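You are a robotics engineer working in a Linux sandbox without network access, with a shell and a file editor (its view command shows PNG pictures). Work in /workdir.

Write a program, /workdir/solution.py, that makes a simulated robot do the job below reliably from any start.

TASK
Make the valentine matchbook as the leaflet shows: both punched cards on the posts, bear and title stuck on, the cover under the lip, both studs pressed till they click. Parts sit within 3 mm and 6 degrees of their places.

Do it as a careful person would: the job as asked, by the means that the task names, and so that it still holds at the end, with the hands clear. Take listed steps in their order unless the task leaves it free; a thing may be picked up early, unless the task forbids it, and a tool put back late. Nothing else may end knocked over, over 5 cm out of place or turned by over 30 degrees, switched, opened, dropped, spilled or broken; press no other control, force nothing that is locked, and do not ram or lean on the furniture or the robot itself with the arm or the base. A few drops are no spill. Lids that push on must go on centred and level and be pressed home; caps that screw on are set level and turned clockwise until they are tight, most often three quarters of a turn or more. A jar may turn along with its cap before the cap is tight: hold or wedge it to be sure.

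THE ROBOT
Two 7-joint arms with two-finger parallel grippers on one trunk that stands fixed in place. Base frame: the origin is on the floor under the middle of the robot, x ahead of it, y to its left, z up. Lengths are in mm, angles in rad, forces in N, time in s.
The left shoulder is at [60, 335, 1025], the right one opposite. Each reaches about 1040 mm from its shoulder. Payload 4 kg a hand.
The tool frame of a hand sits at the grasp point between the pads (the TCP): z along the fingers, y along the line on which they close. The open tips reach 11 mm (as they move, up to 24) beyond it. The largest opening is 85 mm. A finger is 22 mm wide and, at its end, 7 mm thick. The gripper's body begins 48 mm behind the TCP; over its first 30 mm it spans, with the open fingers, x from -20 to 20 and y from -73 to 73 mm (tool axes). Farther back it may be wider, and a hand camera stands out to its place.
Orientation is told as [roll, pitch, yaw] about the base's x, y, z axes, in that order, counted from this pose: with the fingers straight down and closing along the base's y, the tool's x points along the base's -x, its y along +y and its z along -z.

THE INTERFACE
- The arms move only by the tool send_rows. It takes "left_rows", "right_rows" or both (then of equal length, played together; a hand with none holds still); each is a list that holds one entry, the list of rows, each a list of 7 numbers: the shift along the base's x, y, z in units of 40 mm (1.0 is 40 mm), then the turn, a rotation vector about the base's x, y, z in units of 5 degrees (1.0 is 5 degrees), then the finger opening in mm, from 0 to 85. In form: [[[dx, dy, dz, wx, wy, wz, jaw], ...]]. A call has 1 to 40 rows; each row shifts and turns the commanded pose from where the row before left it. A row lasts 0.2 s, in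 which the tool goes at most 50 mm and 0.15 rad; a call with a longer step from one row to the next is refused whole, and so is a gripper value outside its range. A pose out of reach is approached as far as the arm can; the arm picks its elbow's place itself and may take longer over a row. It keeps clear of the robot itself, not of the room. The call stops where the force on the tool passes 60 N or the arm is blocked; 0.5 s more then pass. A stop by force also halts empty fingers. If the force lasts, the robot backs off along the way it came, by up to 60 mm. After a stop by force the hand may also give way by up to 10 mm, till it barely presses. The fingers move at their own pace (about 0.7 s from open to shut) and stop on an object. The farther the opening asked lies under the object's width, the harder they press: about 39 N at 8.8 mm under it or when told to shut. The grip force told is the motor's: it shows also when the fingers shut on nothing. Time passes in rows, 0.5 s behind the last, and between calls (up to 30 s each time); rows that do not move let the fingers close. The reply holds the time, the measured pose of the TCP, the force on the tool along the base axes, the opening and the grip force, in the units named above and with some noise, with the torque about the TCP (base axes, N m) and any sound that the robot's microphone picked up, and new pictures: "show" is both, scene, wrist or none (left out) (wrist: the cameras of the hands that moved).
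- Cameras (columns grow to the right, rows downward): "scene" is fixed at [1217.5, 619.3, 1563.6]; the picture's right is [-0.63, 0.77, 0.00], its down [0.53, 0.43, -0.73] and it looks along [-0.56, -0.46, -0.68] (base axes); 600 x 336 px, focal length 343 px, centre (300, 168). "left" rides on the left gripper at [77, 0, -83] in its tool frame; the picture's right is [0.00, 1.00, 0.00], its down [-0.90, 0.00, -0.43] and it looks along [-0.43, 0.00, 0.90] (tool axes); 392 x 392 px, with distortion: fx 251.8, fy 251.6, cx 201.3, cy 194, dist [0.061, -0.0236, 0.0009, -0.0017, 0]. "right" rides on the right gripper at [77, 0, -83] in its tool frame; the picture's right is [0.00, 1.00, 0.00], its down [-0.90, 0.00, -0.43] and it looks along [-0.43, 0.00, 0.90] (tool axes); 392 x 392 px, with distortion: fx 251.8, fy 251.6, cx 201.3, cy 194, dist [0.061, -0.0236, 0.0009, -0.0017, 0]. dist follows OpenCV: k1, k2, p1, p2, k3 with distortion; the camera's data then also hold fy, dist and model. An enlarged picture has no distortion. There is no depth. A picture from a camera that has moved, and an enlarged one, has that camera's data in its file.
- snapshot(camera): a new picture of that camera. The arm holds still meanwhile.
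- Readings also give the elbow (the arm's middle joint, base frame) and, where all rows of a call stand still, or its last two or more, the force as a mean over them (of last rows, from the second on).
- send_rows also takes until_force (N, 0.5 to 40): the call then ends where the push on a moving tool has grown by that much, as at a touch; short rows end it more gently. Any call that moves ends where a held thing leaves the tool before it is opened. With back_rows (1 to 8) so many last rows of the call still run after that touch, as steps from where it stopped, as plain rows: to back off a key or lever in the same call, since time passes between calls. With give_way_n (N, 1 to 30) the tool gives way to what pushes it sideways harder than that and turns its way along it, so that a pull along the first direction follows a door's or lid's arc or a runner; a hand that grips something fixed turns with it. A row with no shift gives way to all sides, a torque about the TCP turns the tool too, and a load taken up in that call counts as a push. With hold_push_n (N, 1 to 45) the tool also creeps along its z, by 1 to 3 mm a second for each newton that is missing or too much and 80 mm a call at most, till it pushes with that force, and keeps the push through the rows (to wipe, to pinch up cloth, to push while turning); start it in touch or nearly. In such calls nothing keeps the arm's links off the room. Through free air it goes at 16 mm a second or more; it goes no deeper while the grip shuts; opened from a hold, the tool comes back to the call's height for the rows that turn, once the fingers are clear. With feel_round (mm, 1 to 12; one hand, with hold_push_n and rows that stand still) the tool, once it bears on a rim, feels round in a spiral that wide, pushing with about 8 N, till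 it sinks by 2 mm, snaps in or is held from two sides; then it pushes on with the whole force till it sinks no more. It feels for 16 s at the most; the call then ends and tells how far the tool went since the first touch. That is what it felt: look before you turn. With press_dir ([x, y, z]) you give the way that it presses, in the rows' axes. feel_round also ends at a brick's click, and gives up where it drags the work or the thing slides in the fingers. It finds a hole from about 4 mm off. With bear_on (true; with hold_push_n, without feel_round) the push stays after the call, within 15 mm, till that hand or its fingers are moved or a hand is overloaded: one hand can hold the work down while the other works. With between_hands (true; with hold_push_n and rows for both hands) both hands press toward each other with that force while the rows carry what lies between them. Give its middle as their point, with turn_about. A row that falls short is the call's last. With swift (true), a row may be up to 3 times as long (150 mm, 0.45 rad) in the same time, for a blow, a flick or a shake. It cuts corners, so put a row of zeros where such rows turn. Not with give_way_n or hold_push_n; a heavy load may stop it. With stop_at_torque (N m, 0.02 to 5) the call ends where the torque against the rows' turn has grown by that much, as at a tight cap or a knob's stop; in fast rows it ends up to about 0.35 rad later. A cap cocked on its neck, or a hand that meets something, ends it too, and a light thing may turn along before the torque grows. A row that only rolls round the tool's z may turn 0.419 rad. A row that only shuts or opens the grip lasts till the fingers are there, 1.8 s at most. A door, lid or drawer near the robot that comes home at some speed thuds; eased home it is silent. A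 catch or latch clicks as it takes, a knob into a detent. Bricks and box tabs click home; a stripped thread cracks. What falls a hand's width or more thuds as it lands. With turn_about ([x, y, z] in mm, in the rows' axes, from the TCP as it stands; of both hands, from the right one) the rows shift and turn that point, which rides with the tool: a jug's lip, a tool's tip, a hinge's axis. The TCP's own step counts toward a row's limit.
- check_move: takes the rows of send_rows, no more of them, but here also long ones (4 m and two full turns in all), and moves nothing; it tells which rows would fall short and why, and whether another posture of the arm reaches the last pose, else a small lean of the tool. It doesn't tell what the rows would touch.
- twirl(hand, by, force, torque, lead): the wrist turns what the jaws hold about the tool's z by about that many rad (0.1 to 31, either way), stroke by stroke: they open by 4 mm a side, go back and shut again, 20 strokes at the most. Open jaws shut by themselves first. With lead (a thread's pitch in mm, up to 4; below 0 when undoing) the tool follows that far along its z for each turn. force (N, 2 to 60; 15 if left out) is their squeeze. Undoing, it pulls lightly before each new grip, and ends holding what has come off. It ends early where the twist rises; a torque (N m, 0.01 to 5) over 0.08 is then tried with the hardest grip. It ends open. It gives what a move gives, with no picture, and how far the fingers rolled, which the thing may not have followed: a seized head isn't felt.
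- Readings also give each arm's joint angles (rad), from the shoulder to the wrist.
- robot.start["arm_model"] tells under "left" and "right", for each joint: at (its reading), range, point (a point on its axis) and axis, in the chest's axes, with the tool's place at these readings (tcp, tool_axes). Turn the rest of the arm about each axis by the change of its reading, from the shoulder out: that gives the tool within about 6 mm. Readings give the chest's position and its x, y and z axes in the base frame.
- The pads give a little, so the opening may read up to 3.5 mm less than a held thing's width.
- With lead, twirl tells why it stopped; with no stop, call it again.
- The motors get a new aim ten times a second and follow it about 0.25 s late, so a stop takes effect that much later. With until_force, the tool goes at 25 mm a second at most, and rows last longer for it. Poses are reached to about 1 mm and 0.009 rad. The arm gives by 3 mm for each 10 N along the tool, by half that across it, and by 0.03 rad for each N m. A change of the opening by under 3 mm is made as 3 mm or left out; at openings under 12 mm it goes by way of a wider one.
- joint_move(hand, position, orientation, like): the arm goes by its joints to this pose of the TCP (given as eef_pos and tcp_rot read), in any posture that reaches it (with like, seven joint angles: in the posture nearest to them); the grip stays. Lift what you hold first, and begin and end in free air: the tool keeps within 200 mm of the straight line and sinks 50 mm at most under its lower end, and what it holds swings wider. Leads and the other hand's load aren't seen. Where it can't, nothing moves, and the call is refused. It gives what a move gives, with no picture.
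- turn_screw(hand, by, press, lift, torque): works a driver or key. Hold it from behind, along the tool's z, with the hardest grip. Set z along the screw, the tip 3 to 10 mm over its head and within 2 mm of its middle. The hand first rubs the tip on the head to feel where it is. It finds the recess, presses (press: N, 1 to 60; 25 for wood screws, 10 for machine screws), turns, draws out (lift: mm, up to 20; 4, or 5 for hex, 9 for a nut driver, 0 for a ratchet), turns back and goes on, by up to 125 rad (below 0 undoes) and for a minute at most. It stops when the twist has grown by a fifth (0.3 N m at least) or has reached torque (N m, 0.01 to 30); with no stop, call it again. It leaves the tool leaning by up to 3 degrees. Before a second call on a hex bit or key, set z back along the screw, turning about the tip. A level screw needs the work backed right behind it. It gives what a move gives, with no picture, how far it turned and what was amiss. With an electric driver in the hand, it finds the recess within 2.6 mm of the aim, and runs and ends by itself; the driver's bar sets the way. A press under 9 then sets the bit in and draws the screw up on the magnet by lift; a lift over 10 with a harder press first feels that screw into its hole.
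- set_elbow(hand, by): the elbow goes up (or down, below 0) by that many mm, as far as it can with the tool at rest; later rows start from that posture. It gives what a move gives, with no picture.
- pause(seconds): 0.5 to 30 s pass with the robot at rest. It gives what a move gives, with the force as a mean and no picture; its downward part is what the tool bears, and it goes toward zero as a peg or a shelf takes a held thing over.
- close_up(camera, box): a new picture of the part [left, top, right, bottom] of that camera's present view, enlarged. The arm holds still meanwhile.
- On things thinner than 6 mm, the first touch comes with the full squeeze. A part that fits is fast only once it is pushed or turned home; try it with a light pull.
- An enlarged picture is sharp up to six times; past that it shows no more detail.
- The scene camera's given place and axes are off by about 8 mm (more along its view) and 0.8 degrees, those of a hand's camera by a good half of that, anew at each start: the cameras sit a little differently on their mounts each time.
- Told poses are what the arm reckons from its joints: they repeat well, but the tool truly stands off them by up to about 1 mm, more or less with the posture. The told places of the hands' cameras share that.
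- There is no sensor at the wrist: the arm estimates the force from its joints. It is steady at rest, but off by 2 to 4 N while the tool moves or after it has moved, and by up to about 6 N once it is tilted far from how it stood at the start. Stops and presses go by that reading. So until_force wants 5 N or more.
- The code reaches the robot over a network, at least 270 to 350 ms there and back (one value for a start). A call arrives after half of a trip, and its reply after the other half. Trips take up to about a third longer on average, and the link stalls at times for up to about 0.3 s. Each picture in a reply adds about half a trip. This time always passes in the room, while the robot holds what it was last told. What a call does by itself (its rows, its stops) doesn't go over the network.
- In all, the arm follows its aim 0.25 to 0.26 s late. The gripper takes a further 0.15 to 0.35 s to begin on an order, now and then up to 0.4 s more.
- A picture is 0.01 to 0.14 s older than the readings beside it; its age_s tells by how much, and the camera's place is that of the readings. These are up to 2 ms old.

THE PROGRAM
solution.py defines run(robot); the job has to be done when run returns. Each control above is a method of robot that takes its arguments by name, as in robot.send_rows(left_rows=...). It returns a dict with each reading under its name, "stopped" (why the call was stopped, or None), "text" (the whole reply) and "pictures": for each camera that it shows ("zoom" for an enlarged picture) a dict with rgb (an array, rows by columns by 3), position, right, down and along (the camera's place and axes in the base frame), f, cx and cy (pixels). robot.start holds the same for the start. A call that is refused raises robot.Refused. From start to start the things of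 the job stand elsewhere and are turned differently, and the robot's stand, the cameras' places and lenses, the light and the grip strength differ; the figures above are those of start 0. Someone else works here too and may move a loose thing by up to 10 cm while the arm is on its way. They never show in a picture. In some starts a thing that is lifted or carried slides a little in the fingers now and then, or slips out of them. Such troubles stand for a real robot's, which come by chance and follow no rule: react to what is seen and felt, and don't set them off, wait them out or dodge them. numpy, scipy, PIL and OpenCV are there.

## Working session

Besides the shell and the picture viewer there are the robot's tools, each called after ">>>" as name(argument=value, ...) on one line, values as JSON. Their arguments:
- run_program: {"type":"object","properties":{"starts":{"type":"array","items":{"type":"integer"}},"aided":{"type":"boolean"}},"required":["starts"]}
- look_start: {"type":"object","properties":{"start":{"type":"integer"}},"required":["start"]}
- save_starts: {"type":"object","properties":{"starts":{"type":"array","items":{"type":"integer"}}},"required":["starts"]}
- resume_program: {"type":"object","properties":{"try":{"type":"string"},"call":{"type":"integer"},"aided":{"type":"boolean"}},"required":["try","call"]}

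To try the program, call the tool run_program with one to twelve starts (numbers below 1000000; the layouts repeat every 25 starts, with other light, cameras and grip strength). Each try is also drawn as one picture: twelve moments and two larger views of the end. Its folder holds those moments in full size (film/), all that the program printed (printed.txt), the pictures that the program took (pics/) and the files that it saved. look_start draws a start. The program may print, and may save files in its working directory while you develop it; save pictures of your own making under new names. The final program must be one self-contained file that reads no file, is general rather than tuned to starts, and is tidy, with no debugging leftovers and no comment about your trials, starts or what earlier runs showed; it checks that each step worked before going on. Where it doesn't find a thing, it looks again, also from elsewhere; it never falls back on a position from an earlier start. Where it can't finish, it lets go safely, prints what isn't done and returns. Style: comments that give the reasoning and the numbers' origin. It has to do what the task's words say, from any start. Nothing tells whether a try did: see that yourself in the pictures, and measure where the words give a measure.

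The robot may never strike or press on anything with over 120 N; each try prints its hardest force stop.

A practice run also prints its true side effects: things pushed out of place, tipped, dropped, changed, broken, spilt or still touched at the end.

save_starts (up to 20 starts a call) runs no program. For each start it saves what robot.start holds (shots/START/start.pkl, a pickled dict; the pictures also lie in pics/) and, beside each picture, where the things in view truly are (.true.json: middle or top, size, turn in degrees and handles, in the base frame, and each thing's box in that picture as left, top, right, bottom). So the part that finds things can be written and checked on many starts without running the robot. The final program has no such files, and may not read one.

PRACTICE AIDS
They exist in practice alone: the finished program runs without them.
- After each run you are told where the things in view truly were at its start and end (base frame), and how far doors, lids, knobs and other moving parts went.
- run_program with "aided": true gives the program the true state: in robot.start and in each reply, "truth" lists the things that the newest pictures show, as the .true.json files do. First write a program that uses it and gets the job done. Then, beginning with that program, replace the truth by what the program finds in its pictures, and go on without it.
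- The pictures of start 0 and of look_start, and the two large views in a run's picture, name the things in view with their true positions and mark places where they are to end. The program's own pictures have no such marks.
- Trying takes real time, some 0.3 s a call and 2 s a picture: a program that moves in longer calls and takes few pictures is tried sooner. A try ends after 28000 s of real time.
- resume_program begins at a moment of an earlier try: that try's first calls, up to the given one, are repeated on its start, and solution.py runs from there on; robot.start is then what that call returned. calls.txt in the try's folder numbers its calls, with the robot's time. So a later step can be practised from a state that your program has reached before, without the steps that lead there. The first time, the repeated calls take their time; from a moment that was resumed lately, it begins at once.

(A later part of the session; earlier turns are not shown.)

```bash
cd /workdir; cat src/a_base.py
```

```text
"""Make the valentine matchbook: cards on the posts, bear, cover, lip, studs, title.

Lengths are in mm, angles in degrees, forces in N.  Places on the book are given in the book's frame:
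origin in the middle of the back panel's upper face, y along the wrap toward the lip, z up.
The sizes of the parts were measured in enlarged pictures, their places on the book in the leaflet.
"""
import itertools
from contextlib import contextmanager, suppress
from functools import cache

import cv2
import numpy as np
from scipy.ndimage import binary_fill_holes, gaussian_filter1d, map_coordinates, maximum_filter1d
from scipy.optimize import least_squares, linprog
from scipy.spatial.distance import cdist
from scipy.spatial.transform import Rotation

UP = np.array([0.0, 0.0, 1.0])
DOWN = np.diag([-1.0, 1.0, -1.0])           # tool axes at roll = pitch = yaw = 0
CAMERA = np.array([77.0, 0.0, -83.0])       # the hand camera's place in the tool frame
WRIST, REACH = 309.0, (258.0, 722.0)        # arm model: wrist behind the TCP; shoulder to wrist can be 243 to 731
YAW_RANGE = {"left": (-35.0, 305.0), "right": (-305.0, 25.0)}   # what the last joint allows
POSTURE = (-40, 25, -45, 80, 20, 85, 100)   # joint angles at rest; the right arm's are counted as a mirror image


class Failure(Exception):
    """A step could not be done; the text says what was seen or felt."""


class Slip(Failure):
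    """What the fingers held has left them."""


class GiveUp(Exception):
    """Trying again has not helped."""


# ---------------------------------------------------------------- geometry

def vec(*values):
    return np.array(values, float)


def turn(rotvec):
    return Rotation.from_rotvec(np.radians(rotvec)).as_matrix()


def rotvec(matrix):
    return np.degrees(Rotation.from_matrix(matrix).as_rotvec())


def heading(angle):
    return vec(np.cos(np.radians(angle)), np.sin(np.radians(angle)), 0)


def bearing(direction):
    return np.degrees(np.arctan2(direction[1], direction[0]))


def orient(yaw, tilt=0.0, toward=0.0):
    """Tool axes for fingers pointing down at this yaw, the wrist then leant by tilt toward a bearing."""
    return turn(tilt * heading(toward + 90)) @ turn(yaw * UP) @ DOWN


def tip(opening):
    """How far the finger tips lie beyond the TCP: 11 mm open, 24.5 shut, on a 57.5 mm link."""
    return np.sqrt(57.5 ** 2 - (37 - (85.4 - opening) / 2) ** 2) - 33


class Frame:
    """A place with axes; calling it turns local coordinates into the base frame."""

    def __init__(self, origin, axes=np.eye(3)):
        self.origin, self.axes = np.array(origin, float), axes

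    def __call__(self, *point):
        return self.origin + np.asarray(point[0] if len(point) == 1 else point, float) @ self.axes.T

    def local(self, points):
        return (np.asarray(points, float) - self.origin) @ self.axes

    def moved(self, shift, spin=(0, 0, 0)):
        return Frame(self(shift), self.axes @ turn(spin))

    def seen_from(self, other):
        return Frame(other.local(self.origin), other.axes.T @ self.axes)

    def carried_by(self, other):
        return Frame(other(self.origin), other.axes @ self.axes)

    @property
    def yaw(self):
        return bearing(self.axes[:, 0])

    def level(self):
        return Frame(self.origin, turn(self.yaw * UP))


def posed(anchor, axes, point):
    """The pose that brings a point of the tool (anchor) to a point of the room."""
    return Frame(point - axes @ anchor, axes)


def raised(frame, by):
    return Frame(frame.origin + by * UP, frame.axes)


def near(a, b):
    """Whether two sightings are of one thing; the narrowest things here are 14 mm wide."""
    return np.linalg.norm((a - b)[:2]) < 13


def carrying(held, place):
    """The pose that brings a part, which sits in the tool's frame as `held`, to a place."""
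    return Frame((0, 0, 0)).seen_from(held).carried_by(place)


# ---------------------------------------------------------------- pictures

def tint(rgb, shade=0.33):
    """Colours on a log scale on which a shadow counts `shade` times as much as a change of hue."""
    logs = np.log(np.float32(rgb) + 10)
    return logs - (1 - shade) * logs.mean(-1, keepdims=True)


class Picture:
    """A picture whose camera pose is corrected by the calibration of the hand that took it."""

    def __init__(self, data, arm):
        self.data, self.arm = data, arm
        self.rgb = data["rgb"].astype(np.float32)
        axes = np.column_stack([data["right"], data["down"], data["along"]])
        self.told = Frame(data["position"] - arm.skew, Rotation.from_matrix(axes).as_matrix())
        self.eye = self.mounted(arm.mount, arm.bias)

    def mounted(self, mount, bias):
        return Frame(self.told.origin + bias, self.told.axes).moved(mount[:3], mount[3:])

    def pixels(self, points):
        d, local = self.data, self.eye.local(points)
        depth = np.maximum(local[..., 2], 1.0)
        x, y = np.clip(local[..., 0] / depth, -1.2, 1.2), np.clip(local[..., 1] / depth, -1.2, 1.2)
        k1, k2, p1, p2, k3 = d["dist"] if d.get("dist") is not None else np.zeros(5)
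        r2 = x * x + y * y
        gain = 1 + r2 * (k1 + r2 * (k2 + r2 * k3))
        u = x * gain + 2 * p1 * x * y + p2 * (r2 + 2 * x * x)
        v = y * gain + p1 * (r2 + 2 * y * y) + 2 * p2 * x * y
        return np.stack([d["cx"] + d["f"] * u, d["cy"] + d.get("fy", d["f"]) * v], -1)

    def sample(self, image, points):
        """Values of a one-channel image at 3-D points; NaN outside the picture."""
        px = self.pixels(points) - 0.5
        return map_coordinates(image, [px[..., 1], px[..., 0]], order=1, cval=np.nan)

    def pixel_size(self, point):
        return np.linalg.norm(point - self.eye.origin) / self.data["f"]

    def red(self):
        """The mat is dark blue-green, so every part stands out from it in the red channel."""
        return self.rgb[..., 0]

    def redness(self):
        """About 0.4 on a stud, 0.27 on the lip and the title, under 0.15 on all else near the board."""
        red, green, _ = cv2.split(cv2.GaussianBlur(self.rgb, (0, 0), 0.8))
        return (red - green) / (red + green + 20)

    def yellowness(self):
        """0.15 or more on the brass of posts and pins, about 0 on all else."""
        _, green, blue = cv2.split(cv2.GaussianBlur(self.rgb, (0, 0), 0.6))
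        return (green - blue) / (green + blue + 100)

    def colour(self, points):
        return np.nan_to_num([np.nanmedian(self.sample(self.rgb[..., k], points)) for k in range(3)])

    def likeness(self, colour, shade, limit):
        """Brightest where the picture has this colour; all that differs by over `limit` is equally dark."""
        change = tint(cv2.GaussianBlur(self.rgb, (0, 0), 0.8), shade) - tint(colour, shade)
        return -np.minimum(np.linalg.norm(change, axis=2), limit).astype(np.float32)


def plane_grid(frame, half_x, half_y, step):
    x, y = np.meshgrid(np.arange(-half_x, half_x + step / 2, step),
                       np.arange(-half_y, half_y + step / 2, step), indexing="ij")
    return frame(np.stack([x, y, 0 * x], -1))


class Outline:
    """Points along a flat part's edge, on its upper face, with their outward normals."""

    def __init__(self, corners, thickness, holes=(), spacing=2.0, margin=2.0):
        corners = np.array([(x, y, 0.0) for x, y in corners]).reshape(-1, 3)
        points, normals = [], []
        for a, b in zip(corners, np.roll(corners, -1, 0)):
            length = np.linalg.norm(b - a)
            inset = min(margin, length / 3)
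            for s in np.linspace(inset, length - inset, max(1, int(length / spacing))):
                points.append(a + (b - a) * s / length)
                normals.append(np.cross(b - a, UP) / length)
        for (x, y, radius), angle in itertools.product(holes, range(0, 360, 20)):
            points.append(vec(x, y, 0) + radius * heading(angle))
            normals.append(-heading(angle))
        self.corners, self.thickness = corners, thickness
        self.points, self.normals = np.array(points), np.array(normals)


def box(x0, x1, y0, y1):
    return [(x0, y0), (x1, y0), (x1, y1), (x0, y1)]


def trace(picture, image, frame, outline, reach):
    """Look up to `reach` across the outline for the step from bright inside to dark outside.

    Gives which points found one, the rays to it in the camera's axes, and each one's uncertainty.
    """
    pixel = picture.pixel_size(frame.origin)
    blur = max(reach / 8, pixel)
    s = np.arange(-reach - 2 * blur, reach + 2 * blur, blur / 2)
    lines = outline.points[:, None] + s[:, None] * outline.normals[:, None]
    profile = picture.sample(image, frame(lines))
    seen = np.isfinite(profile).all(1)
    fall = -gaussian_filter1d(np.nan_to_num(profile), 2, axis=1, order=1, mode="nearest")
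    rows, peak = np.arange(len(fall)), fall[:, 3:-3].argmax(1) + 3
    before, top, after = (fall[rows, peak + k] for k in (-1, 0, 1))
    seen &= (top >= before) & (top >= after) & (top > 0)
    if seen.any():
        seen &= top > 0.3 * np.percentile(top[seen], 75)
    offset = s[peak] + blur / 4 * (before - after) / np.minimum(before - 2 * top + after, -1e-6)
    found = outline.points + offset[:, None] * outline.normals
    # An edge that faces the camera shows its cut side too, which may pass for part or for ground.
    view = frame.local(picture.eye.origin) - outline.points
    side = outline.thickness * np.maximum((view * outline.normals).sum(1) / view[:, 2], 0)
    found -= 0.5 * side[:, None] * outline.normals
    return seen, picture.eye.local(frame(found[seen])), (max(reach / 8, 0.5 * pixel, 0.1) + side)[seen]


def misfit(eye, frame, outline, seen, rays, sigma):
    """By how many sigmas the traced rays miss the outline when the part lies at `frame`."""
    eye = eye.seen_from(frame)
    rays = rays @ eye.axes.T
    hits = eye.origin - rays * (eye.origin[2] / rays[:, 2:])
    return ((hits - outline.points[seen]) * outline.normals[seen]).sum(1) / sigma


def tamed(residuals):
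    """Cauchy weighting, so that edges of fingers, shadows or print do not pull a fit."""
    return np.sign(residuals) * np.sqrt(np.log1p(residuals ** 2))


FLAT = vec(20, 20, 0.01, 0.01, 0.01, 20)    # how free each of x, y, z and the three turns is in a fit


def fit(picture, image, frame, outline, reach=8.0, freedom=FLAT):
    """Draw an outline onto a part's edges, coarse to fine. Gives its frame and the points that agree."""
    change, agree = np.zeros(6), np.zeros(len(outline.points), bool)
    finest = max(min(reach, 1.2), 3 * picture.pixel_size(frame.origin))
    for r in np.geomspace(max(reach, finest), finest, 4):
        edges = trace(picture, image, frame.moved(change[:3], change[3:]), outline, r)
        if edges[0].sum() < 8:
            return frame, agree

        def errors(c):
            return misfit(picture.eye, frame.moved(c[:3], c[3:]), outline, *edges)

        change = least_squares(lambda c: np.r_[tamed(errors(c)), c / freedom], change,
                               x_scale=np.minimum(freedom, 1), method="lm").x
    agree[np.flatnonzero(edges[0])[np.abs(errors(change)) < 2.5]] = True
    return frame.moved(change[:3], change[3:]), agree


# ---------------------------------------------------------------- arms

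class Arm:
    """One arm, worked in base coordinates that are corrected by its own small `bias`."""

    def __init__(self, robot, side, shared):
        self.robot, self.side, self.shared = robot, side, shared
        sign = 1 if side == "left" else -1
        self.shoulder = vec(60, sign * 335, 1025)
        self.home = Frame((480, sign * 420, 1100), orient(sign * 90))     # higher than anything on the table
        self.lens = robot.start["pictures"][side]
        self.mount, self.bias, self.skew, self.skews = np.zeros(6), np.zeros(3), np.zeros(3), []
        self.jaw = 85.0
        self.aim = self.tool
        self.busy = False                   # while it has to stay where it is
        self.source = None                  # while it holds something: the pose in which it took it

    def call(self, control, **arguments):
        try:
            return getattr(self.robot, control)(**arguments)
        except self.robot.Refused as refusal:
            self.aim = self.tool
            raise Failure(f"the {self.side} arm refused {control}: {refusal}") from refusal

    def reading(self, name):
        return self.shared["reply"][f"{self.side}_{name}"]

    @property
    def tool(self):
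        return Frame(self.reading("eef_pos") + self.bias,
                     Rotation.from_euler("xyz", self.reading("tcp_rot")).as_matrix() @ DOWN)

    @property
    def support(self):
        """The upward force on the tool."""
        return self.reading("ft_force")[2]

    def lean_and_yaw(self, axes):
        """Split an orientation into a lean and a yaw within the wrist's range, so turns go the right way round."""
        back = -axes[:, 2]
        lean = np.degrees(np.arccos(np.clip(back[2], -1, 1))) * heading(bearing(back) + 90)
        yaw = bearing((turn(-lean) @ axes @ DOWN)[:, 0])
        middle = np.mean(YAW_RANGE[self.side])
        return np.r_[lean[:2], middle + (yaw - middle + 180) % 360 - 180]

    def reaches(self, pose):
        low, high = YAW_RANGE[self.side]
        return (REACH[0] < np.linalg.norm(pose(0, 0, -WRIST) - self.shoulder) < REACH[1]
                and low <= self.lean_and_yaw(pose.axes)[2] <= high)

    def stands_at(self, pose):
        error = self.tool.seen_from(pose)
        return np.linalg.norm(error.origin) < 4 and np.linalg.norm(rotvec(error.axes)) < 3

    @property
    def flipped(self):
        """Whether the wrist has bent over backward, after which the other joints soon run into their ends."""
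        return self.reading("joint angles")[5] < 0

    def between(self, start, goal, speed):
        """Poses from one to another, at steps of `speed` mm and at most 7.5 degrees."""
        a, b = self.lean_and_yaw(start.axes), self.lean_and_yaw(goal.axes)
        count = int(max(np.linalg.norm(goal.origin - start.origin) / speed, np.linalg.norm(b - a) / 7.5)) + 1
        return [Frame(origin, turn(vec(*angles[:2], 0)) @ orient(angles[2]))
                for origin, angles in zip(np.linspace(start.origin, goal.origin, count + 1), np.linspace(a, b, count + 1))]

    def rows_to(self, pose, speed):
        rows = []
        for step in self.between(self.aim, pose, speed)[1:]:
            rows.append([*(step.origin - self.aim.origin) / 40, *rotvec(step.axes @ self.aim.axes.T) / 5, self.jaw])
            self.aim = step
        return rows

    def send(self, rows, rest=1, **options):
        rows = np.array(rows + [[0] * 6 + [self.jaw]] * rest, float).tolist()
        for first in range(0, len(rows), 40):
            reply = self.call("send_rows", **{f"{self.side}_rows": [rows[first:first + 40]]}, **options)
            self.shared["reply"] = reply
            self.shared["snaps"] += "heard: snap" in reply["text"]
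            log_reply(self, reply)
            if reply["stopped"]:
                self.aim = self.tool
                if "left the tool" in reply["stopped"]:
                    self.source = None
                    raise Slip(f"something slipped out of the {self.side} hand")
                raise Failure(f"the {self.side} hand was stopped: {reply['stopped']}")

    def follow(self, *poses, speed=35.0, rest=1):
        """Go on from the commanded pose, as is right while touching something."""
        self.send([row for pose in poses for row in self.rows_to(pose, speed)], rest)

    def play(self, steps, speed):
        """Follow (pose, opening) pairs."""
        rows = []
        for pose, self.jaw in steps:
            rows += self.rows_to(pose, speed)
        self.send(rows, rest=2)

    def pose_at(self, angles):
        """Where the tool stands at these joint angles, by the arm's model."""
        model = self.robot.start["arm_model"][self.side]
        pose = Frame(model["tcp"], np.transpose(model["tool_axes"]))
        for change, point, axis in reversed(list(zip(angles - model["at"], model["point"], model["axis"]))):
            spin = turn(np.degrees(change) * np.array(axis))
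            pose = Frame(point + spin @ (pose.origin - point), spin @ pose.axes)
        return Frame(pose.origin + self.robot.start["chest position"], pose.axes)

    def unwind(self):
        """Take up the rest posture, every joint far from its ends. A joint move strays too far if it is over 100 degrees."""
        now, goal = np.array(self.reading("joint angles")), np.radians(POSTURE)
        low = self.tool.origin[2] < self.home.origin[2] - 50
        start = now + low * (goal - now) * vec(0, 0.6, 0, 0.6, 0, 0, 0)     # shoulder and elbow first, to get off the table
        stages = np.linspace(start, goal, int(np.degrees(np.abs(goal - now).max()) / 100) * 2 + 2)[1 - low:-1]
        for pose, angles in [(self.pose_at(angles), angles) for angles in stages] + [(self.home, goal)]:
            self.shared["reply"] = self.call(
                "joint_move", hand=self.side, position=pose.origin.tolist(), like=angles.tolist(),
                orientation=Rotation.from_matrix(pose.axes @ DOWN).as_euler("xyz").tolist())
            log("unwound", self.side, np.degrees(self.reading("joint angles")).round(), self.tool.origin)
        self.aim = self.tool

    def shift(self, by, speed=10.0, rest=1):
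        self.follow(Frame(self.aim.origin + by, self.aim.axes), speed=speed, rest=rest)

    def go(self, *poses, speed=35.0, jaw=None):
        """Go through free air, from the measured pose so that errors do not add up."""
        self.aim = self.tool
        self.jaw = self.jaw if jaw is None else jaw
        self.follow(*poses, speed=speed)

    def lower(self, pose, *heights):
        """Come down over a pose by way of these heights.

        Joint friction scatters each stop by about 0.3 mm, so only half of what is left gets corrected.
        """
        self.go(raised(pose, heights[0]), speed=10)
        for height in heights[1:]:
            error = self.tool.seen_from(self.aim)
            self.aim = self.aim.moved(error.origin / 2, rotvec(error.axes) / 2)
            self.follow(raised(pose, height), speed=2)

    def grip(self, opening):
        self.jaw = opening
        self.send([], rest=5)
        return self.reading("grip_width")

    def seize(self, width, *openings):
        """Close on a thing of this width, to the first of these openings that gives a firm grip."""
        pose, before = self.aim, self.jaw
        for opening in openings:
            if abs(self.grip(opening) - (width - 1)) < 2.5 and self.reading("grasp_force") > 10:      # the pads give
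                self.source = pose
                return
        log("no grip", self.reading("grip_width"), self.reading("grasp_force"))
        self.grip(before)
        raise Failure(f"the {self.side} hand did not get a grip")

    def release(self, opening):
        self.source = None
        self.grip(opening)

    def steer(self, spot, sink=0.0):
        """The arm yields aslant under load and drags what it bears on. This step takes that drift from a spot back."""
        self.shift(0.8 * (spot - self.tool.origin) * vec(1, 1, 0) - UP * sink, speed=1.0, rest=2)

    def press(self, force, step=2.0, depth=40.0):
        """Sink until the tool bears `force` more than now, or something clicks. Says whether it got that far.

        A force stop would make the other hand give way too, so this goes by steps.
        """
        base, spot, snaps = self.support, self.tool.origin, self.shared["snaps"]
        for _ in range(int(depth / step)):
            self.steer(spot, step)
            if self.support - base >= force or self.shared["snaps"] > snaps:
                return True
        return False

    def feel_round(self):
        """Feel for a hole within 4 mm. Such a call always ends with a stop."""
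        with suppress(Failure):
            self.send([], rest=3, hold_push_n=5, feel_round=4, press_dir=[0, 0, -1])

    def ease(self):
        """Take the load off without dragging what the tool bears on."""
        self.follow(self.tool, speed=3, rest=2)

    def picture(self, data):
        """The told places of camera and tool disagree by one shift that is fixed in the room and one that rides on the hand.

        The tool's place is what counts, so both shifts are fitted to all pictures so far and taken off.
        """
        self.skews.append(np.column_stack([np.eye(3), self.tool.axes, data["position"] + self.bias - self.tool(CAMERA)]))
        table = np.vstack(self.skews)
        self.skew = table[-3:, :6] @ np.linalg.lstsq(table[:, :6], table[:, 6], rcond=None)[0]
        return Picture(data, self)

    def snapshot(self):
        return self.picture(self.call("snapshot", camera=self.side)["pictures"][self.side])

    def zoom(self, points, margin=10.0):
        """An enlarged picture that holds these points with a margin in mm around them."""
        tool = self.tool
        axes = tool.axes @ np.column_stack([(0, 1, 0), (-0.902, 0, -0.431), (-0.431, 0, 0.902)])
        view = Picture(dict(self.lens, position=tool(CAMERA) - self.bias + self.skew,
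                            right=axes[:, 0], down=axes[:, 1], along=axes[:, 2]), self)
        points, size = np.atleast_2d(points), view.rgb.shape[0]
        px = np.clip(view.pixels(points), 0, size)
        half = np.ptp(px, axis=0).max() / 2 + margin / view.pixel_size(points.mean(0))
        half = int(np.clip(half, size / 12 + 1, size / 2))
        u, v = np.clip((px.min(0) + px.max(0)) / 2, half, size - half).astype(int).tolist()
        reply = self.call("close_up", camera=self.side, box=[u - half, v - half, u + half, v + half])
        return self.picture(reply["pictures"]["zoom"])
```

```bash
cd /workdir; cat src/b_kit.py src/c_job.py
```

```text
# ---------------------------------------------------------------- the kit

WRAP_Z = 769.0                              # first guess of the wrap's height; each hand then feels it
MAT, TABLE = -11.0, -19.0                   # heights under the wrap's upper face
WRAP = Outline(box(-35, 35, -147, 82), 1.0, spacing=3)
POSTS, POST_TOP = ((18, 43), (-18, 43)), 6.6
CLOSED, COVER_TOP = Outline(box(-35, 35, -53, 51.5), 1.0, spacing=3), 7.3
LIP, LIP_TOP, STUD_TOP = Outline(box(-35, 35, 29, 51.5), 1.0), 7.8, 17.0
SOCKET = Outline([1.3 * heading(a)[:2] for a in range(0, 360, 20)], 0.0)
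HOLDERS, HOLDER_TOP, HOLDER_FLOOR = ((-75, -160), (-75, -205)), -2.5, -6.7
CARD = Outline(box(-29, 29, -48, 48), 1.2, holes=[(-18, 41, 3), (18, 41, 3)])
TITLE = Outline([(-28, -7), (28, -7), (28, 7), (-28, 7), (-20.4, 0)], 2.0)
BEAR = Outline([(-7.5, -32), (-2.8, -31.5), (-0.5, -29), (6.8, -28.1), (8.2, -26), (8.5, -23), (11.2, -19.8),
                (10.6, -18.3), (7.8, -17.8), (7.4, -13), (12.4, -4.6), (12.7, -0.7), (9, 5.1), (9.4, 15.5),
                (5.2, 16.9), (4.6, 26.1), (6, 30.4), (4.2, 32.1), (-0.8, 30.3), (-5.9, 32.2), (-7.6, 30.3),
                (-5.9, 25.6), (-6.2, 17.1), (-9.4, 15.8), (-9.4, 3.7), (-12, 0.9), (-12.8, -2.3), (-9.4, -10.8),
                (-6.8, -13.1), (-7.4, -18.1), (-11.2, -21.9), (-9.2, -24.3), (-10, -26), (-9.4, -30.5)], 2.4)

# Boxes (x0, x1, y0, y1, top, slant in x per height) that a hand keeps out of: table, board, the craft
# things behind the board, and the leaflet's slanting stand on its left with the ribs that prop it.
ROOM = [(-160, 900, -900, 900, TABLE, 0), (-105, 95, -300, 240, MAT, 0), (150, 900, -900, 900, 40, 0),
        (-135, -62, 258, 750, 250, 0.52), (-60, 110, 330, 750, 250, 0)]
# What stands on the board, in the same form: the plinth under the wrap, the parts' beds, the stud holders.
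FIXTURES = [(-31, 31, -115, 62, -1, 0), (20, 50, 152, 218, 1, 0), (20, 50, -278, -212, 1, 0),
            (-65, -55, 152, 188, 1, 0), (-75, -44, -269, -261, 1, 0)]
FIXTURES += [(x - 7, x + 7, y - 7, y + 7, HOLDER_TOP, 0) for x, y in HOLDERS]


def bounds(points):
    """The box under these points."""
    (x0, y0, _), (x1, y1, top) = np.min(points, 0), np.max(points, 0)
    return x0, x1, y0, y1, top, 0


def grown(boxes, sideways, upward):
    return np.add(boxes, (-sideways, sideways, -sideways, sideways, upward, 0)).tolist()


def heights(boxes, points):
    """How high the boxes stand at each point."""
    x0, x1, y0, y1, top, _ = np.transpose(boxes)
    x, y = points[:, :1], points[:, 1:2]
    return np.where((x0 <= x) & (x <= x1) & (y0 <= y) & (y <= y1), top, TABLE).max(1)


@cache
def hand_balls(opening):
    """Points and balls (x, y, z, radius) that stand for fingers, links, body, camera and wrist, in the tool frame."""
    end, half = tip(opening), opening / 2
    fingers = [(x, side * (half + out), end - back, 0) for x in (-11, -4, 4, 11) for side in (-1, 1)
               for out, back in ((0, 0), (0, 12), (0, 24), (7, 0), (7, 6), (14, 12), (14, 24))]
    links = [(0, side * (half / 2 + 30), -30, 18) for side in (-1, 1)]
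    body = [(0, y, -63, 24) for y in (-50, -17, 17, 50)]
    return np.array(fingers + links + body + [(77, 0, -95, 25)] + [(0, 0, z, 46) for z in range(-125, -310, -45)])


def clearance(pose, balls, boxes):
    """The least distance between a hand and boxes that stand on the ground; pose and boxes share one frame."""
    x, y, z = pose(balls[:, :3]).T[..., None]
    x0, x1, y0, y1, top, slant = np.transpose(boxes)
    gaps = np.stack([np.maximum(x0 + slant * z - x, x - x1 - slant * z), np.maximum(y0 - y, y - y1), z - top])
    distance = np.linalg.norm(np.maximum(gaps, 0), axis=0) + np.minimum(gaps.max(0), 0)
    return (distance - balls[:, 3:]).min()


def pinch(point, axes, opening, depth):
    """The pose in which the pads close round `point` and their lowest corner is `depth` under it."""
    slope = axes[2, 0]
    low = np.clip(25 * slope, -11, 11)      # the more the hand leans, the nearer its low corner the pad bears
    return posed(vec(-low, 0, tip(opening)), axes, point - UP * (depth - (11 - abs(low)) * abs(slope)))


def paint(corners, size, step, yaw):
    """A polygon as a mask on a square plane_grid, turned by yaw."""
    corners = np.array(corners)[:, :2] @ turn(yaw * UP)[:2, :2].T
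    mask = np.zeros((int(2 * size / step + 1.5),) * 2, np.uint8)
    cv2.fillPoly(mask, [np.round(((corners + size) / step)[:, ::-1] * 16).astype(np.int32)], 1, shift=4)
    return mask


def flatten(picture, image, frame, half_x, half_y, step):
    """A plane as seen from straight above; what is out of view gets the picture's median."""
    blur = max(0.5, 0.4 * step / picture.pixel_size(frame.origin))
    grid = plane_grid(frame, half_x, half_y, step)
    return cv2.merge([np.nan_to_num(picture.sample(channel, grid), nan=np.median(channel)).astype(np.float32)
                      for channel in cv2.split(cv2.GaussianBlur(image, (0, 0), blur))])


def sweep(picture, image, around, half, outline, yaws, step, rate):
    """Try a shape at all places and yaws on a plane. Gives the frame that `rate` scores best, and that score."""
    size = np.ceil((np.linalg.norm(outline.corners, axis=1).max() + 8) / step) * step
    flat = flatten(picture, image, around, half[0] + size, half[1] + size, step)
    best = (around, -np.inf)
    for yaw in yaws:
        score = rate(flat, paint(outline.corners, size, step, yaw).astype(np.float32), size, yaw)
        score = np.where(score <= 1, score, -1)         # a blank patch has no correlation
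        i, j = np.unravel_index(score.argmax(), score.shape)
        if score[i, j] > best[1]:
            best = (around.moved(vec(i * step - half[0], j * step - half[1], 0), yaw * UP), float(score[i, j]))
    return best


def widened(mask, pixels):
    return np.float32(cv2.distanceTransform(np.uint8(mask == 0), cv2.DIST_L2, cv2.DIST_MASK_PRECISE) <= pixels + 0.3)


def search(picture, image, around, half, outline, yaws, step=2.0, rim=8.0):
    """Where a bright shape with a dark rim fits best. Gives its frame and the correlation."""
    def rate(flat, shape, *_):
        return cv2.matchTemplate(flat, shape, cv2.TM_CCOEFF_NORMED, mask=widened(shape, rim / step))

    return sweep(picture, image, around, half, outline, yaws, step, rate)


class Part:
    """A flat part, pinched across x. Its bed is given on the board, its place on the book."""

    yaws = range(-90, 90, 10)               # most outlines are the same both ways round; a fall does not turn it that far

    def __init__(self, name, outline, bed, place):
        self.name, self.outline, self.place = name, outline, vec(*place)
        self.bed = vec(*bed, outline.thickness + 1)
        self.half = np.abs(outline.corners).max(0)[:2]
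        self.width = 2 * self.half[0]
        self.area = np.pad(2.0 * np.argwhere(paint(outline.corners, 50, 2, 0)) - 50, ((0, 0), (0, 1)))
        self.frame = None                   # where it was last known to lie
        self.face = None                    # the picture in which it was first found, and its frame there
        self.lost = True                    # whenever it may not lie there
        self.misses = 0                     # how often in a row it could not be lifted

    def hunt(self, picture, around, half, yaws, step):
        """Its rough frame and a score. If it was never seen, it has to stand out from the dark mat."""
        if self.face is None:
            return search(picture, picture.red(), around, half, self.outline, yaws, step, 4)
        return self.recognise(picture, around, half, yaws, step)


class Card(Part):
    depth, least_depth = 3.8, 3.0           # how far the finger tips should, and must, get under its upper face
    spots, spins = (-10, -20, -33, 5, 20, 33, -38, 38), (0,)        # where and which way it can be pinched

    def grips(self):
        """Points along y and leans; upright and near the middle if the room allows."""
        return [(y, lean) for ys in (self.spots[:3], self.spots[3:]) for lean in range(0, 50, 10) for y in ys]

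    @staticmethod
    def colour(picture, frame):
        return picture.colour(plane_grid(frame.moved((0, 22, 0)), 20, 12, 2))       # no finger hides this end

    def recognise(self, picture, around, half, yaws, step):
        """By its hue alone, which is all that tells the pink card from the wrap."""
        return search(picture, picture.likeness(self.colour(*self.face), 0.1, 0.15), around, half, CARD, yaws, step, 6)

    def follow(self, picture, guess, freedom, reach=2):
        """Its exact frame, if the guess is right to within `reach`, and the share of its edge that was seen."""
        frame, agree = fit(picture, picture.likeness(self.colour(picture, guess), 0.33, 0.25), guess, CARD, reach, freedom)
        log("card", frame.seen_from(guess), rotvec(frame.seen_from(guess).axes), agree.mean())
        return frame, agree.mean()

    def see(self, picture, guess):
        """Its exact frame within 10 mm and 8 degrees of a guess, and a score."""
        image = picture.likeness(self.colour(picture, guess), 0.1, 0.15)
        frame, likeness = search(picture, image, guess, (10, 10), CARD, range(-8, 9, 2), 1, 4)
        frame, share = self.follow(picture, frame, vec(9, 9, 0.3, 0.5, 0.5, 9), 3)
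        return frame, (likeness + share) / 2


class Sticker(Part):
    """It is pinched at `hold` along y and pinned down at `pin`. It is thick enough to be taken off a bare top.

    Its route from the bed does not run along any edge, over which it could tumble glue side up if it fell.
    """

    spots, spins = (0, -8, 8), (0, 90, -90)

    def __init__(self, name, outline, bed, place, hold, pin, route):
        super().__init__(name, outline, bed, place)
        self.hold, self.pin, self.route = hold, pin, route
        self.depth, self.least_depth = outline.thickness + 1.2, outline.thickness - 0.8

    def grips(self):
        return [(self.hold, 45)]            # so far over, the hand leaves room for the other

    def recognise(self, picture, around, half, yaws, step):
        """By its print as first seen, whatever lies behind it."""
        def rate(flat, shape, size, yaw):
            first, frame = self.face
            face = flatten(first, first.rgb, frame.moved((0, 0, 0), -yaw * UP), size, size, step)
            return cv2.matchTemplate(tint(flat), tint(face), cv2.TM_CCOEFF_NORMED, mask=shape)

        return sweep(picture, picture.rgb, around, half, self.outline, yaws, step, rate)

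    def see(self, picture, guess):
        """Its exact frame within 8 mm and 12 degrees of a guess, and a score."""
        if self.face is not None:
            return self.recognise(picture, guess, (8, 8), np.arange(-12, 12.1, 0.75), 0.5)
        frame, likeness = self.hunt(picture, guess, (10, 10), range(-8, 9, 4), 1)
        frame, agree = fit(picture, picture.red(), frame, self.outline, 3, vec(9, 9, 0.3, 0.1, 0.1, 9))
        return frame, (likeness + agree.mean()) / 2


class Title(Sticker):
    def hunt(self, picture, around, half, yaws, step):
        """As a red bar: its fine print is only recognised once its height and slope are known."""
        return search(picture, picture.redness(), around, half, self.outline, yaws, step, 4)


# ---------------------------------------------------------------- the job

CORNER = vec(-11, 0, tip(0))                # the low corner of shut fingers when the camera is on the upper side
PRESSER = orient(118, 60, 118)              # the left hand's thin way in beside the right one, clear of the stand
CALIBRATION_VIEWS = {                       # yaw, distance, lean, bearing of the lean, place along the wrap
    "right": [(-10, 280, 0, 180, -60), (-270, 230, 10, -90, -60), (-180, 200, 25, 180, -30), (-90, 140, 20, -90, 30)],
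    "left": [(10, 280, 0, 180, 0), (270, 230, 10, 135, -30), (180, 200, 25, 180, -30), (90, 140, 15, 135, 20)]}


class Bench:
    """The two arms at the board: getting about, and finding the wrap."""

    def __init__(self, robot):
        self.shared = {"reply": robot.start, "snaps": 0}
        self.left, self.right = Arm(robot, "left", self.shared), Arm(robot, "right", self.shared)
        self.board = self.book = None       # the wrap where it first lay, and where it lies now

    def hands(self):
        return [arm for arm in (self.right, self.left) if not arm.busy]

    def apart(self, poses, opening):
        """Whether the right hand keeps clear of the left one, if that is busy, in all these poses."""
        ours, theirs = hand_balls(opening), hand_balls(0)
        return not self.left.busy or all(
            (cdist(pose(ours[:, :3]), self.left.tool(theirs[:, :3])) - ours[:, 3:] - theirs[:, 3]).min() > 8 for pose in poses)

    def free(self, arm, pose, opening, boxes=(), margin=1.0):
        return (arm.reaches(pose) and clearance(pose.seen_from(self.board), hand_balls(opening), ROOM + list(boxes)) > margin
                and self.apart([pose], opening))

    def route(self, arm, pose, jaw, height):
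        """Up, over and down, with the finger tips at least `height` over the wrap on the way.

        The left hand comes in by a gate in front of the leaflet's stand. The right one turns farther out if it has to.
        """
        level = self.board.origin[2] + height + 24
        start, end = (raised(frame, max(0, level - frame.origin[2])) for frame in (arm.tool, pose))
        if arm is self.left and (self.board.local(start.origin)[1] > 260) != (self.board.local(end.origin)[1] > 260):
            return start, Frame(self.board(-150, 130, 220), orient(70)), end, pose
        for out in (0, 100, 200):
            first, last = (Frame(frame.origin - (0, out, 0), frame.axes) for frame in (start, end))
            if self.apart(arm.between(first, last, 20), max(arm.jaw, jaw or 0)):
                break
        return (start, first, last, end, pose) if out else (start, end, pose)

    def rest(self, arm, jaw=None, unwind=False):
        arm.go(*self.route(arm, arm.home, jaw, 55), jaw=jaw)
        log("rest", arm.side, np.degrees(arm.reading("joint angles")).round())
        if unwind or arm.flipped or not arm.stands_at(arm.home):
            arm.unwind()

    def travel(self, arm, pose, jaw=None, height=55.0):
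        """Go to a pose. An empty hand whose joints are in the way starts afresh from its rest."""
        for again in (False, True):
            if arm.source is None and (again or arm.flipped):
                self.rest(arm, unwind=again)
            arm.go(*self.route(arm, pose, jaw, height), jaw=jaw)
            if arm.stands_at(pose):
                return
        raise Failure(f"the {arm.side} arm did not reach the pose asked of it")

    def make_way(self, arm):
        """Send the other hand to its rest, unless it is there or busy."""
        other = self.left if arm is self.right else self.right
        if not other.busy and np.linalg.norm(other.tool.origin - other.home.origin) > 20:
            self.rest(other)

    def let_go(self, arm):
        """Put what the hand holds back where it came from, and lift the hand clear."""
        if arm.source is not None:
            with suppress(Failure):
                self.travel(arm, raised(arm.source, 12))
                arm.lower(arm.source, 5, 0.5)
            arm.release(arm.reading("grip_width") + 10)
        if arm.tool.origin[2] < WRAP_Z + 70:
            arm.go(raised(arm.tool, 30), speed=6)

    @contextmanager
    def guarded(self):
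        """If what is done within fails, say why and free the hands, ready for another try."""
        try:
            yield
        except Failure as failure:
            print(f"trouble: {failure}")
            log("TROUBLE", failure); truth(self.left.robot, *(["stud"] if 'stud' in self.now else ["punched", "padded"]), cam="scene")
            for arm in self.hands():
                with suppress(Failure):
                    self.let_go(arm)
            checkpoint(self, "trouble")

    def viewpoint(self, arm, target, yaw, distance, lean=0.0, toward=None, aside=10.0):
        """A pose with the target `distance` from the camera and `aside` degrees off the fingers' direction.

        The wrist leans toward the shoulder, or as asked, by as much more or less as reach and room need.
        """
        toward = bearing(arm.shoulder - target) if toward is None else toward
        anchor = CAMERA + distance * (turn(vec(0, -aside, 0)) @ UP)
        for more, swing in itertools.product([*range(0, 45, 3), -10, -20], (0, -25, 25)):
            pose = posed(anchor, orient(yaw, lean + more, toward + swing), target)
            if self.free(arm, pose, 85, margin=12):
                return pose
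        raise Failure(f"the {arm.side} hand cannot look at {np.round(target)}")

    def find_wrap(self):
        """Find the long bright wrap on the dark board, from high above."""
        for y in (-60, -200, 60):
            self.right.go(Frame((560, y, 1090), orient(-20, 10, 180)))
            picture = self.right.snapshot()
            frame, score = search(picture, picture.red(), Frame((640, y, WRAP_Z)), (159, 219), WRAP,
                                  range(-24, 25, 3), step=3, rim=18)
            frame, agree = fit(picture, picture.red(), frame, WRAP)
            log("wrap coarse", frame, score, agree.mean())
            if score > 0.7 and agree.mean() > 0.6:
                self.book = self.board = frame
                return
        raise Failure("the wrap is not to be seen on the table")

    def calibrate(self, arm):
        """Find how the camera sits on its mount, from views of the wrap and a touch. Gives the wrap's frame."""
        shots = []
        for yaw, distance, lean, toward, y in CALIBRATION_VIEWS[arm.side]:
            self.travel(arm, self.viewpoint(arm, self.book(0, y, 0), yaw, distance, lean, toward, aside=18), jaw=85)
            picture = arm.zoom(self.book(WRAP.corners), margin=18)
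            frame, agree = fit(picture, picture.red(), self.book, WRAP, 14, vec(20, 20, 5, 0.5, 0.5, 5))
            log("view", arm.side, yaw, frame, agree.mean())
            if agree.mean() > 0.45:
                shots.append((picture, trace(picture, picture.red(), frame, WRAP, 2.0)))
        if len(shots) < 3:
            raise Failure(f"the {arm.side} camera does not show the wrap well enough")
        seen = self.solve_mount(shots, self.book, 20.0)[1]
        axes = orient(-90, 30, -90) if arm is self.right else PRESSER
        self.travel(arm, posed(CORNER, axes, seen(0, -10, 7)), jaw=0)
        if not arm.press(5, depth=20):
            raise Failure("the wrap is not felt where it is seen")
        height = arm.tool(CORNER)[2] + 0.3  # pad and card give that much under 5 N
        log("felt", seen, height, arm.reading("ft_force"))
        arm.shift(15 * UP)
        arm.mount, wrap = self.solve_mount(shots, raised(seen, height - seen.origin[2]), 0.1)
        return wrap

    @staticmethod
    def solve_mount(shots, guess, height_error):
        # Unknowns and their spreads: the mount, the wrap's place and yaw, and the arm's own error in each view.
        spread = np.r_[4, 4, 10, [0.3] * 3, 20, 20, height_error, 5, ([0.4] * 3 + [0.05] * 3) * len(shots)]

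        def wrap(c):
            return guess.level().moved(c[6:9], c[9] * UP)

        def errors(c):
            return np.concatenate([misfit(p.mounted(c[:6] + own, 0), wrap(c), WRAP, *edges)
                                   for (p, edges), own in zip(shots, c[10:].reshape(-1, 6))])

        c = np.zeros(len(spread))
        for weigh in (lambda r: r / 3, tamed):
            c = least_squares(lambda c: np.r_[weigh(errors(c)), c / spread], c, x_scale=spread, method="lm").x
        log("mount", c[:6], wrap(c), "rms", np.median(np.abs(errors(c))))
        return c[:6], wrap(c)

    def set_up(self):
        """Find the wrap and bring both hands to agree on where it is."""
        for arm in (self.left, self.right):
            arm.go(raised(arm.tool, arm.home.origin[2] - arm.tool.origin[2]))
            arm.unwind()
        self.find_wrap()
        self.book = self.board = self.calibrate(self.right)
        self.rest(self.right)
        self.left.bias = self.book.origin - self.calibrate(self.left).origin
        self.rest(self.left)
```

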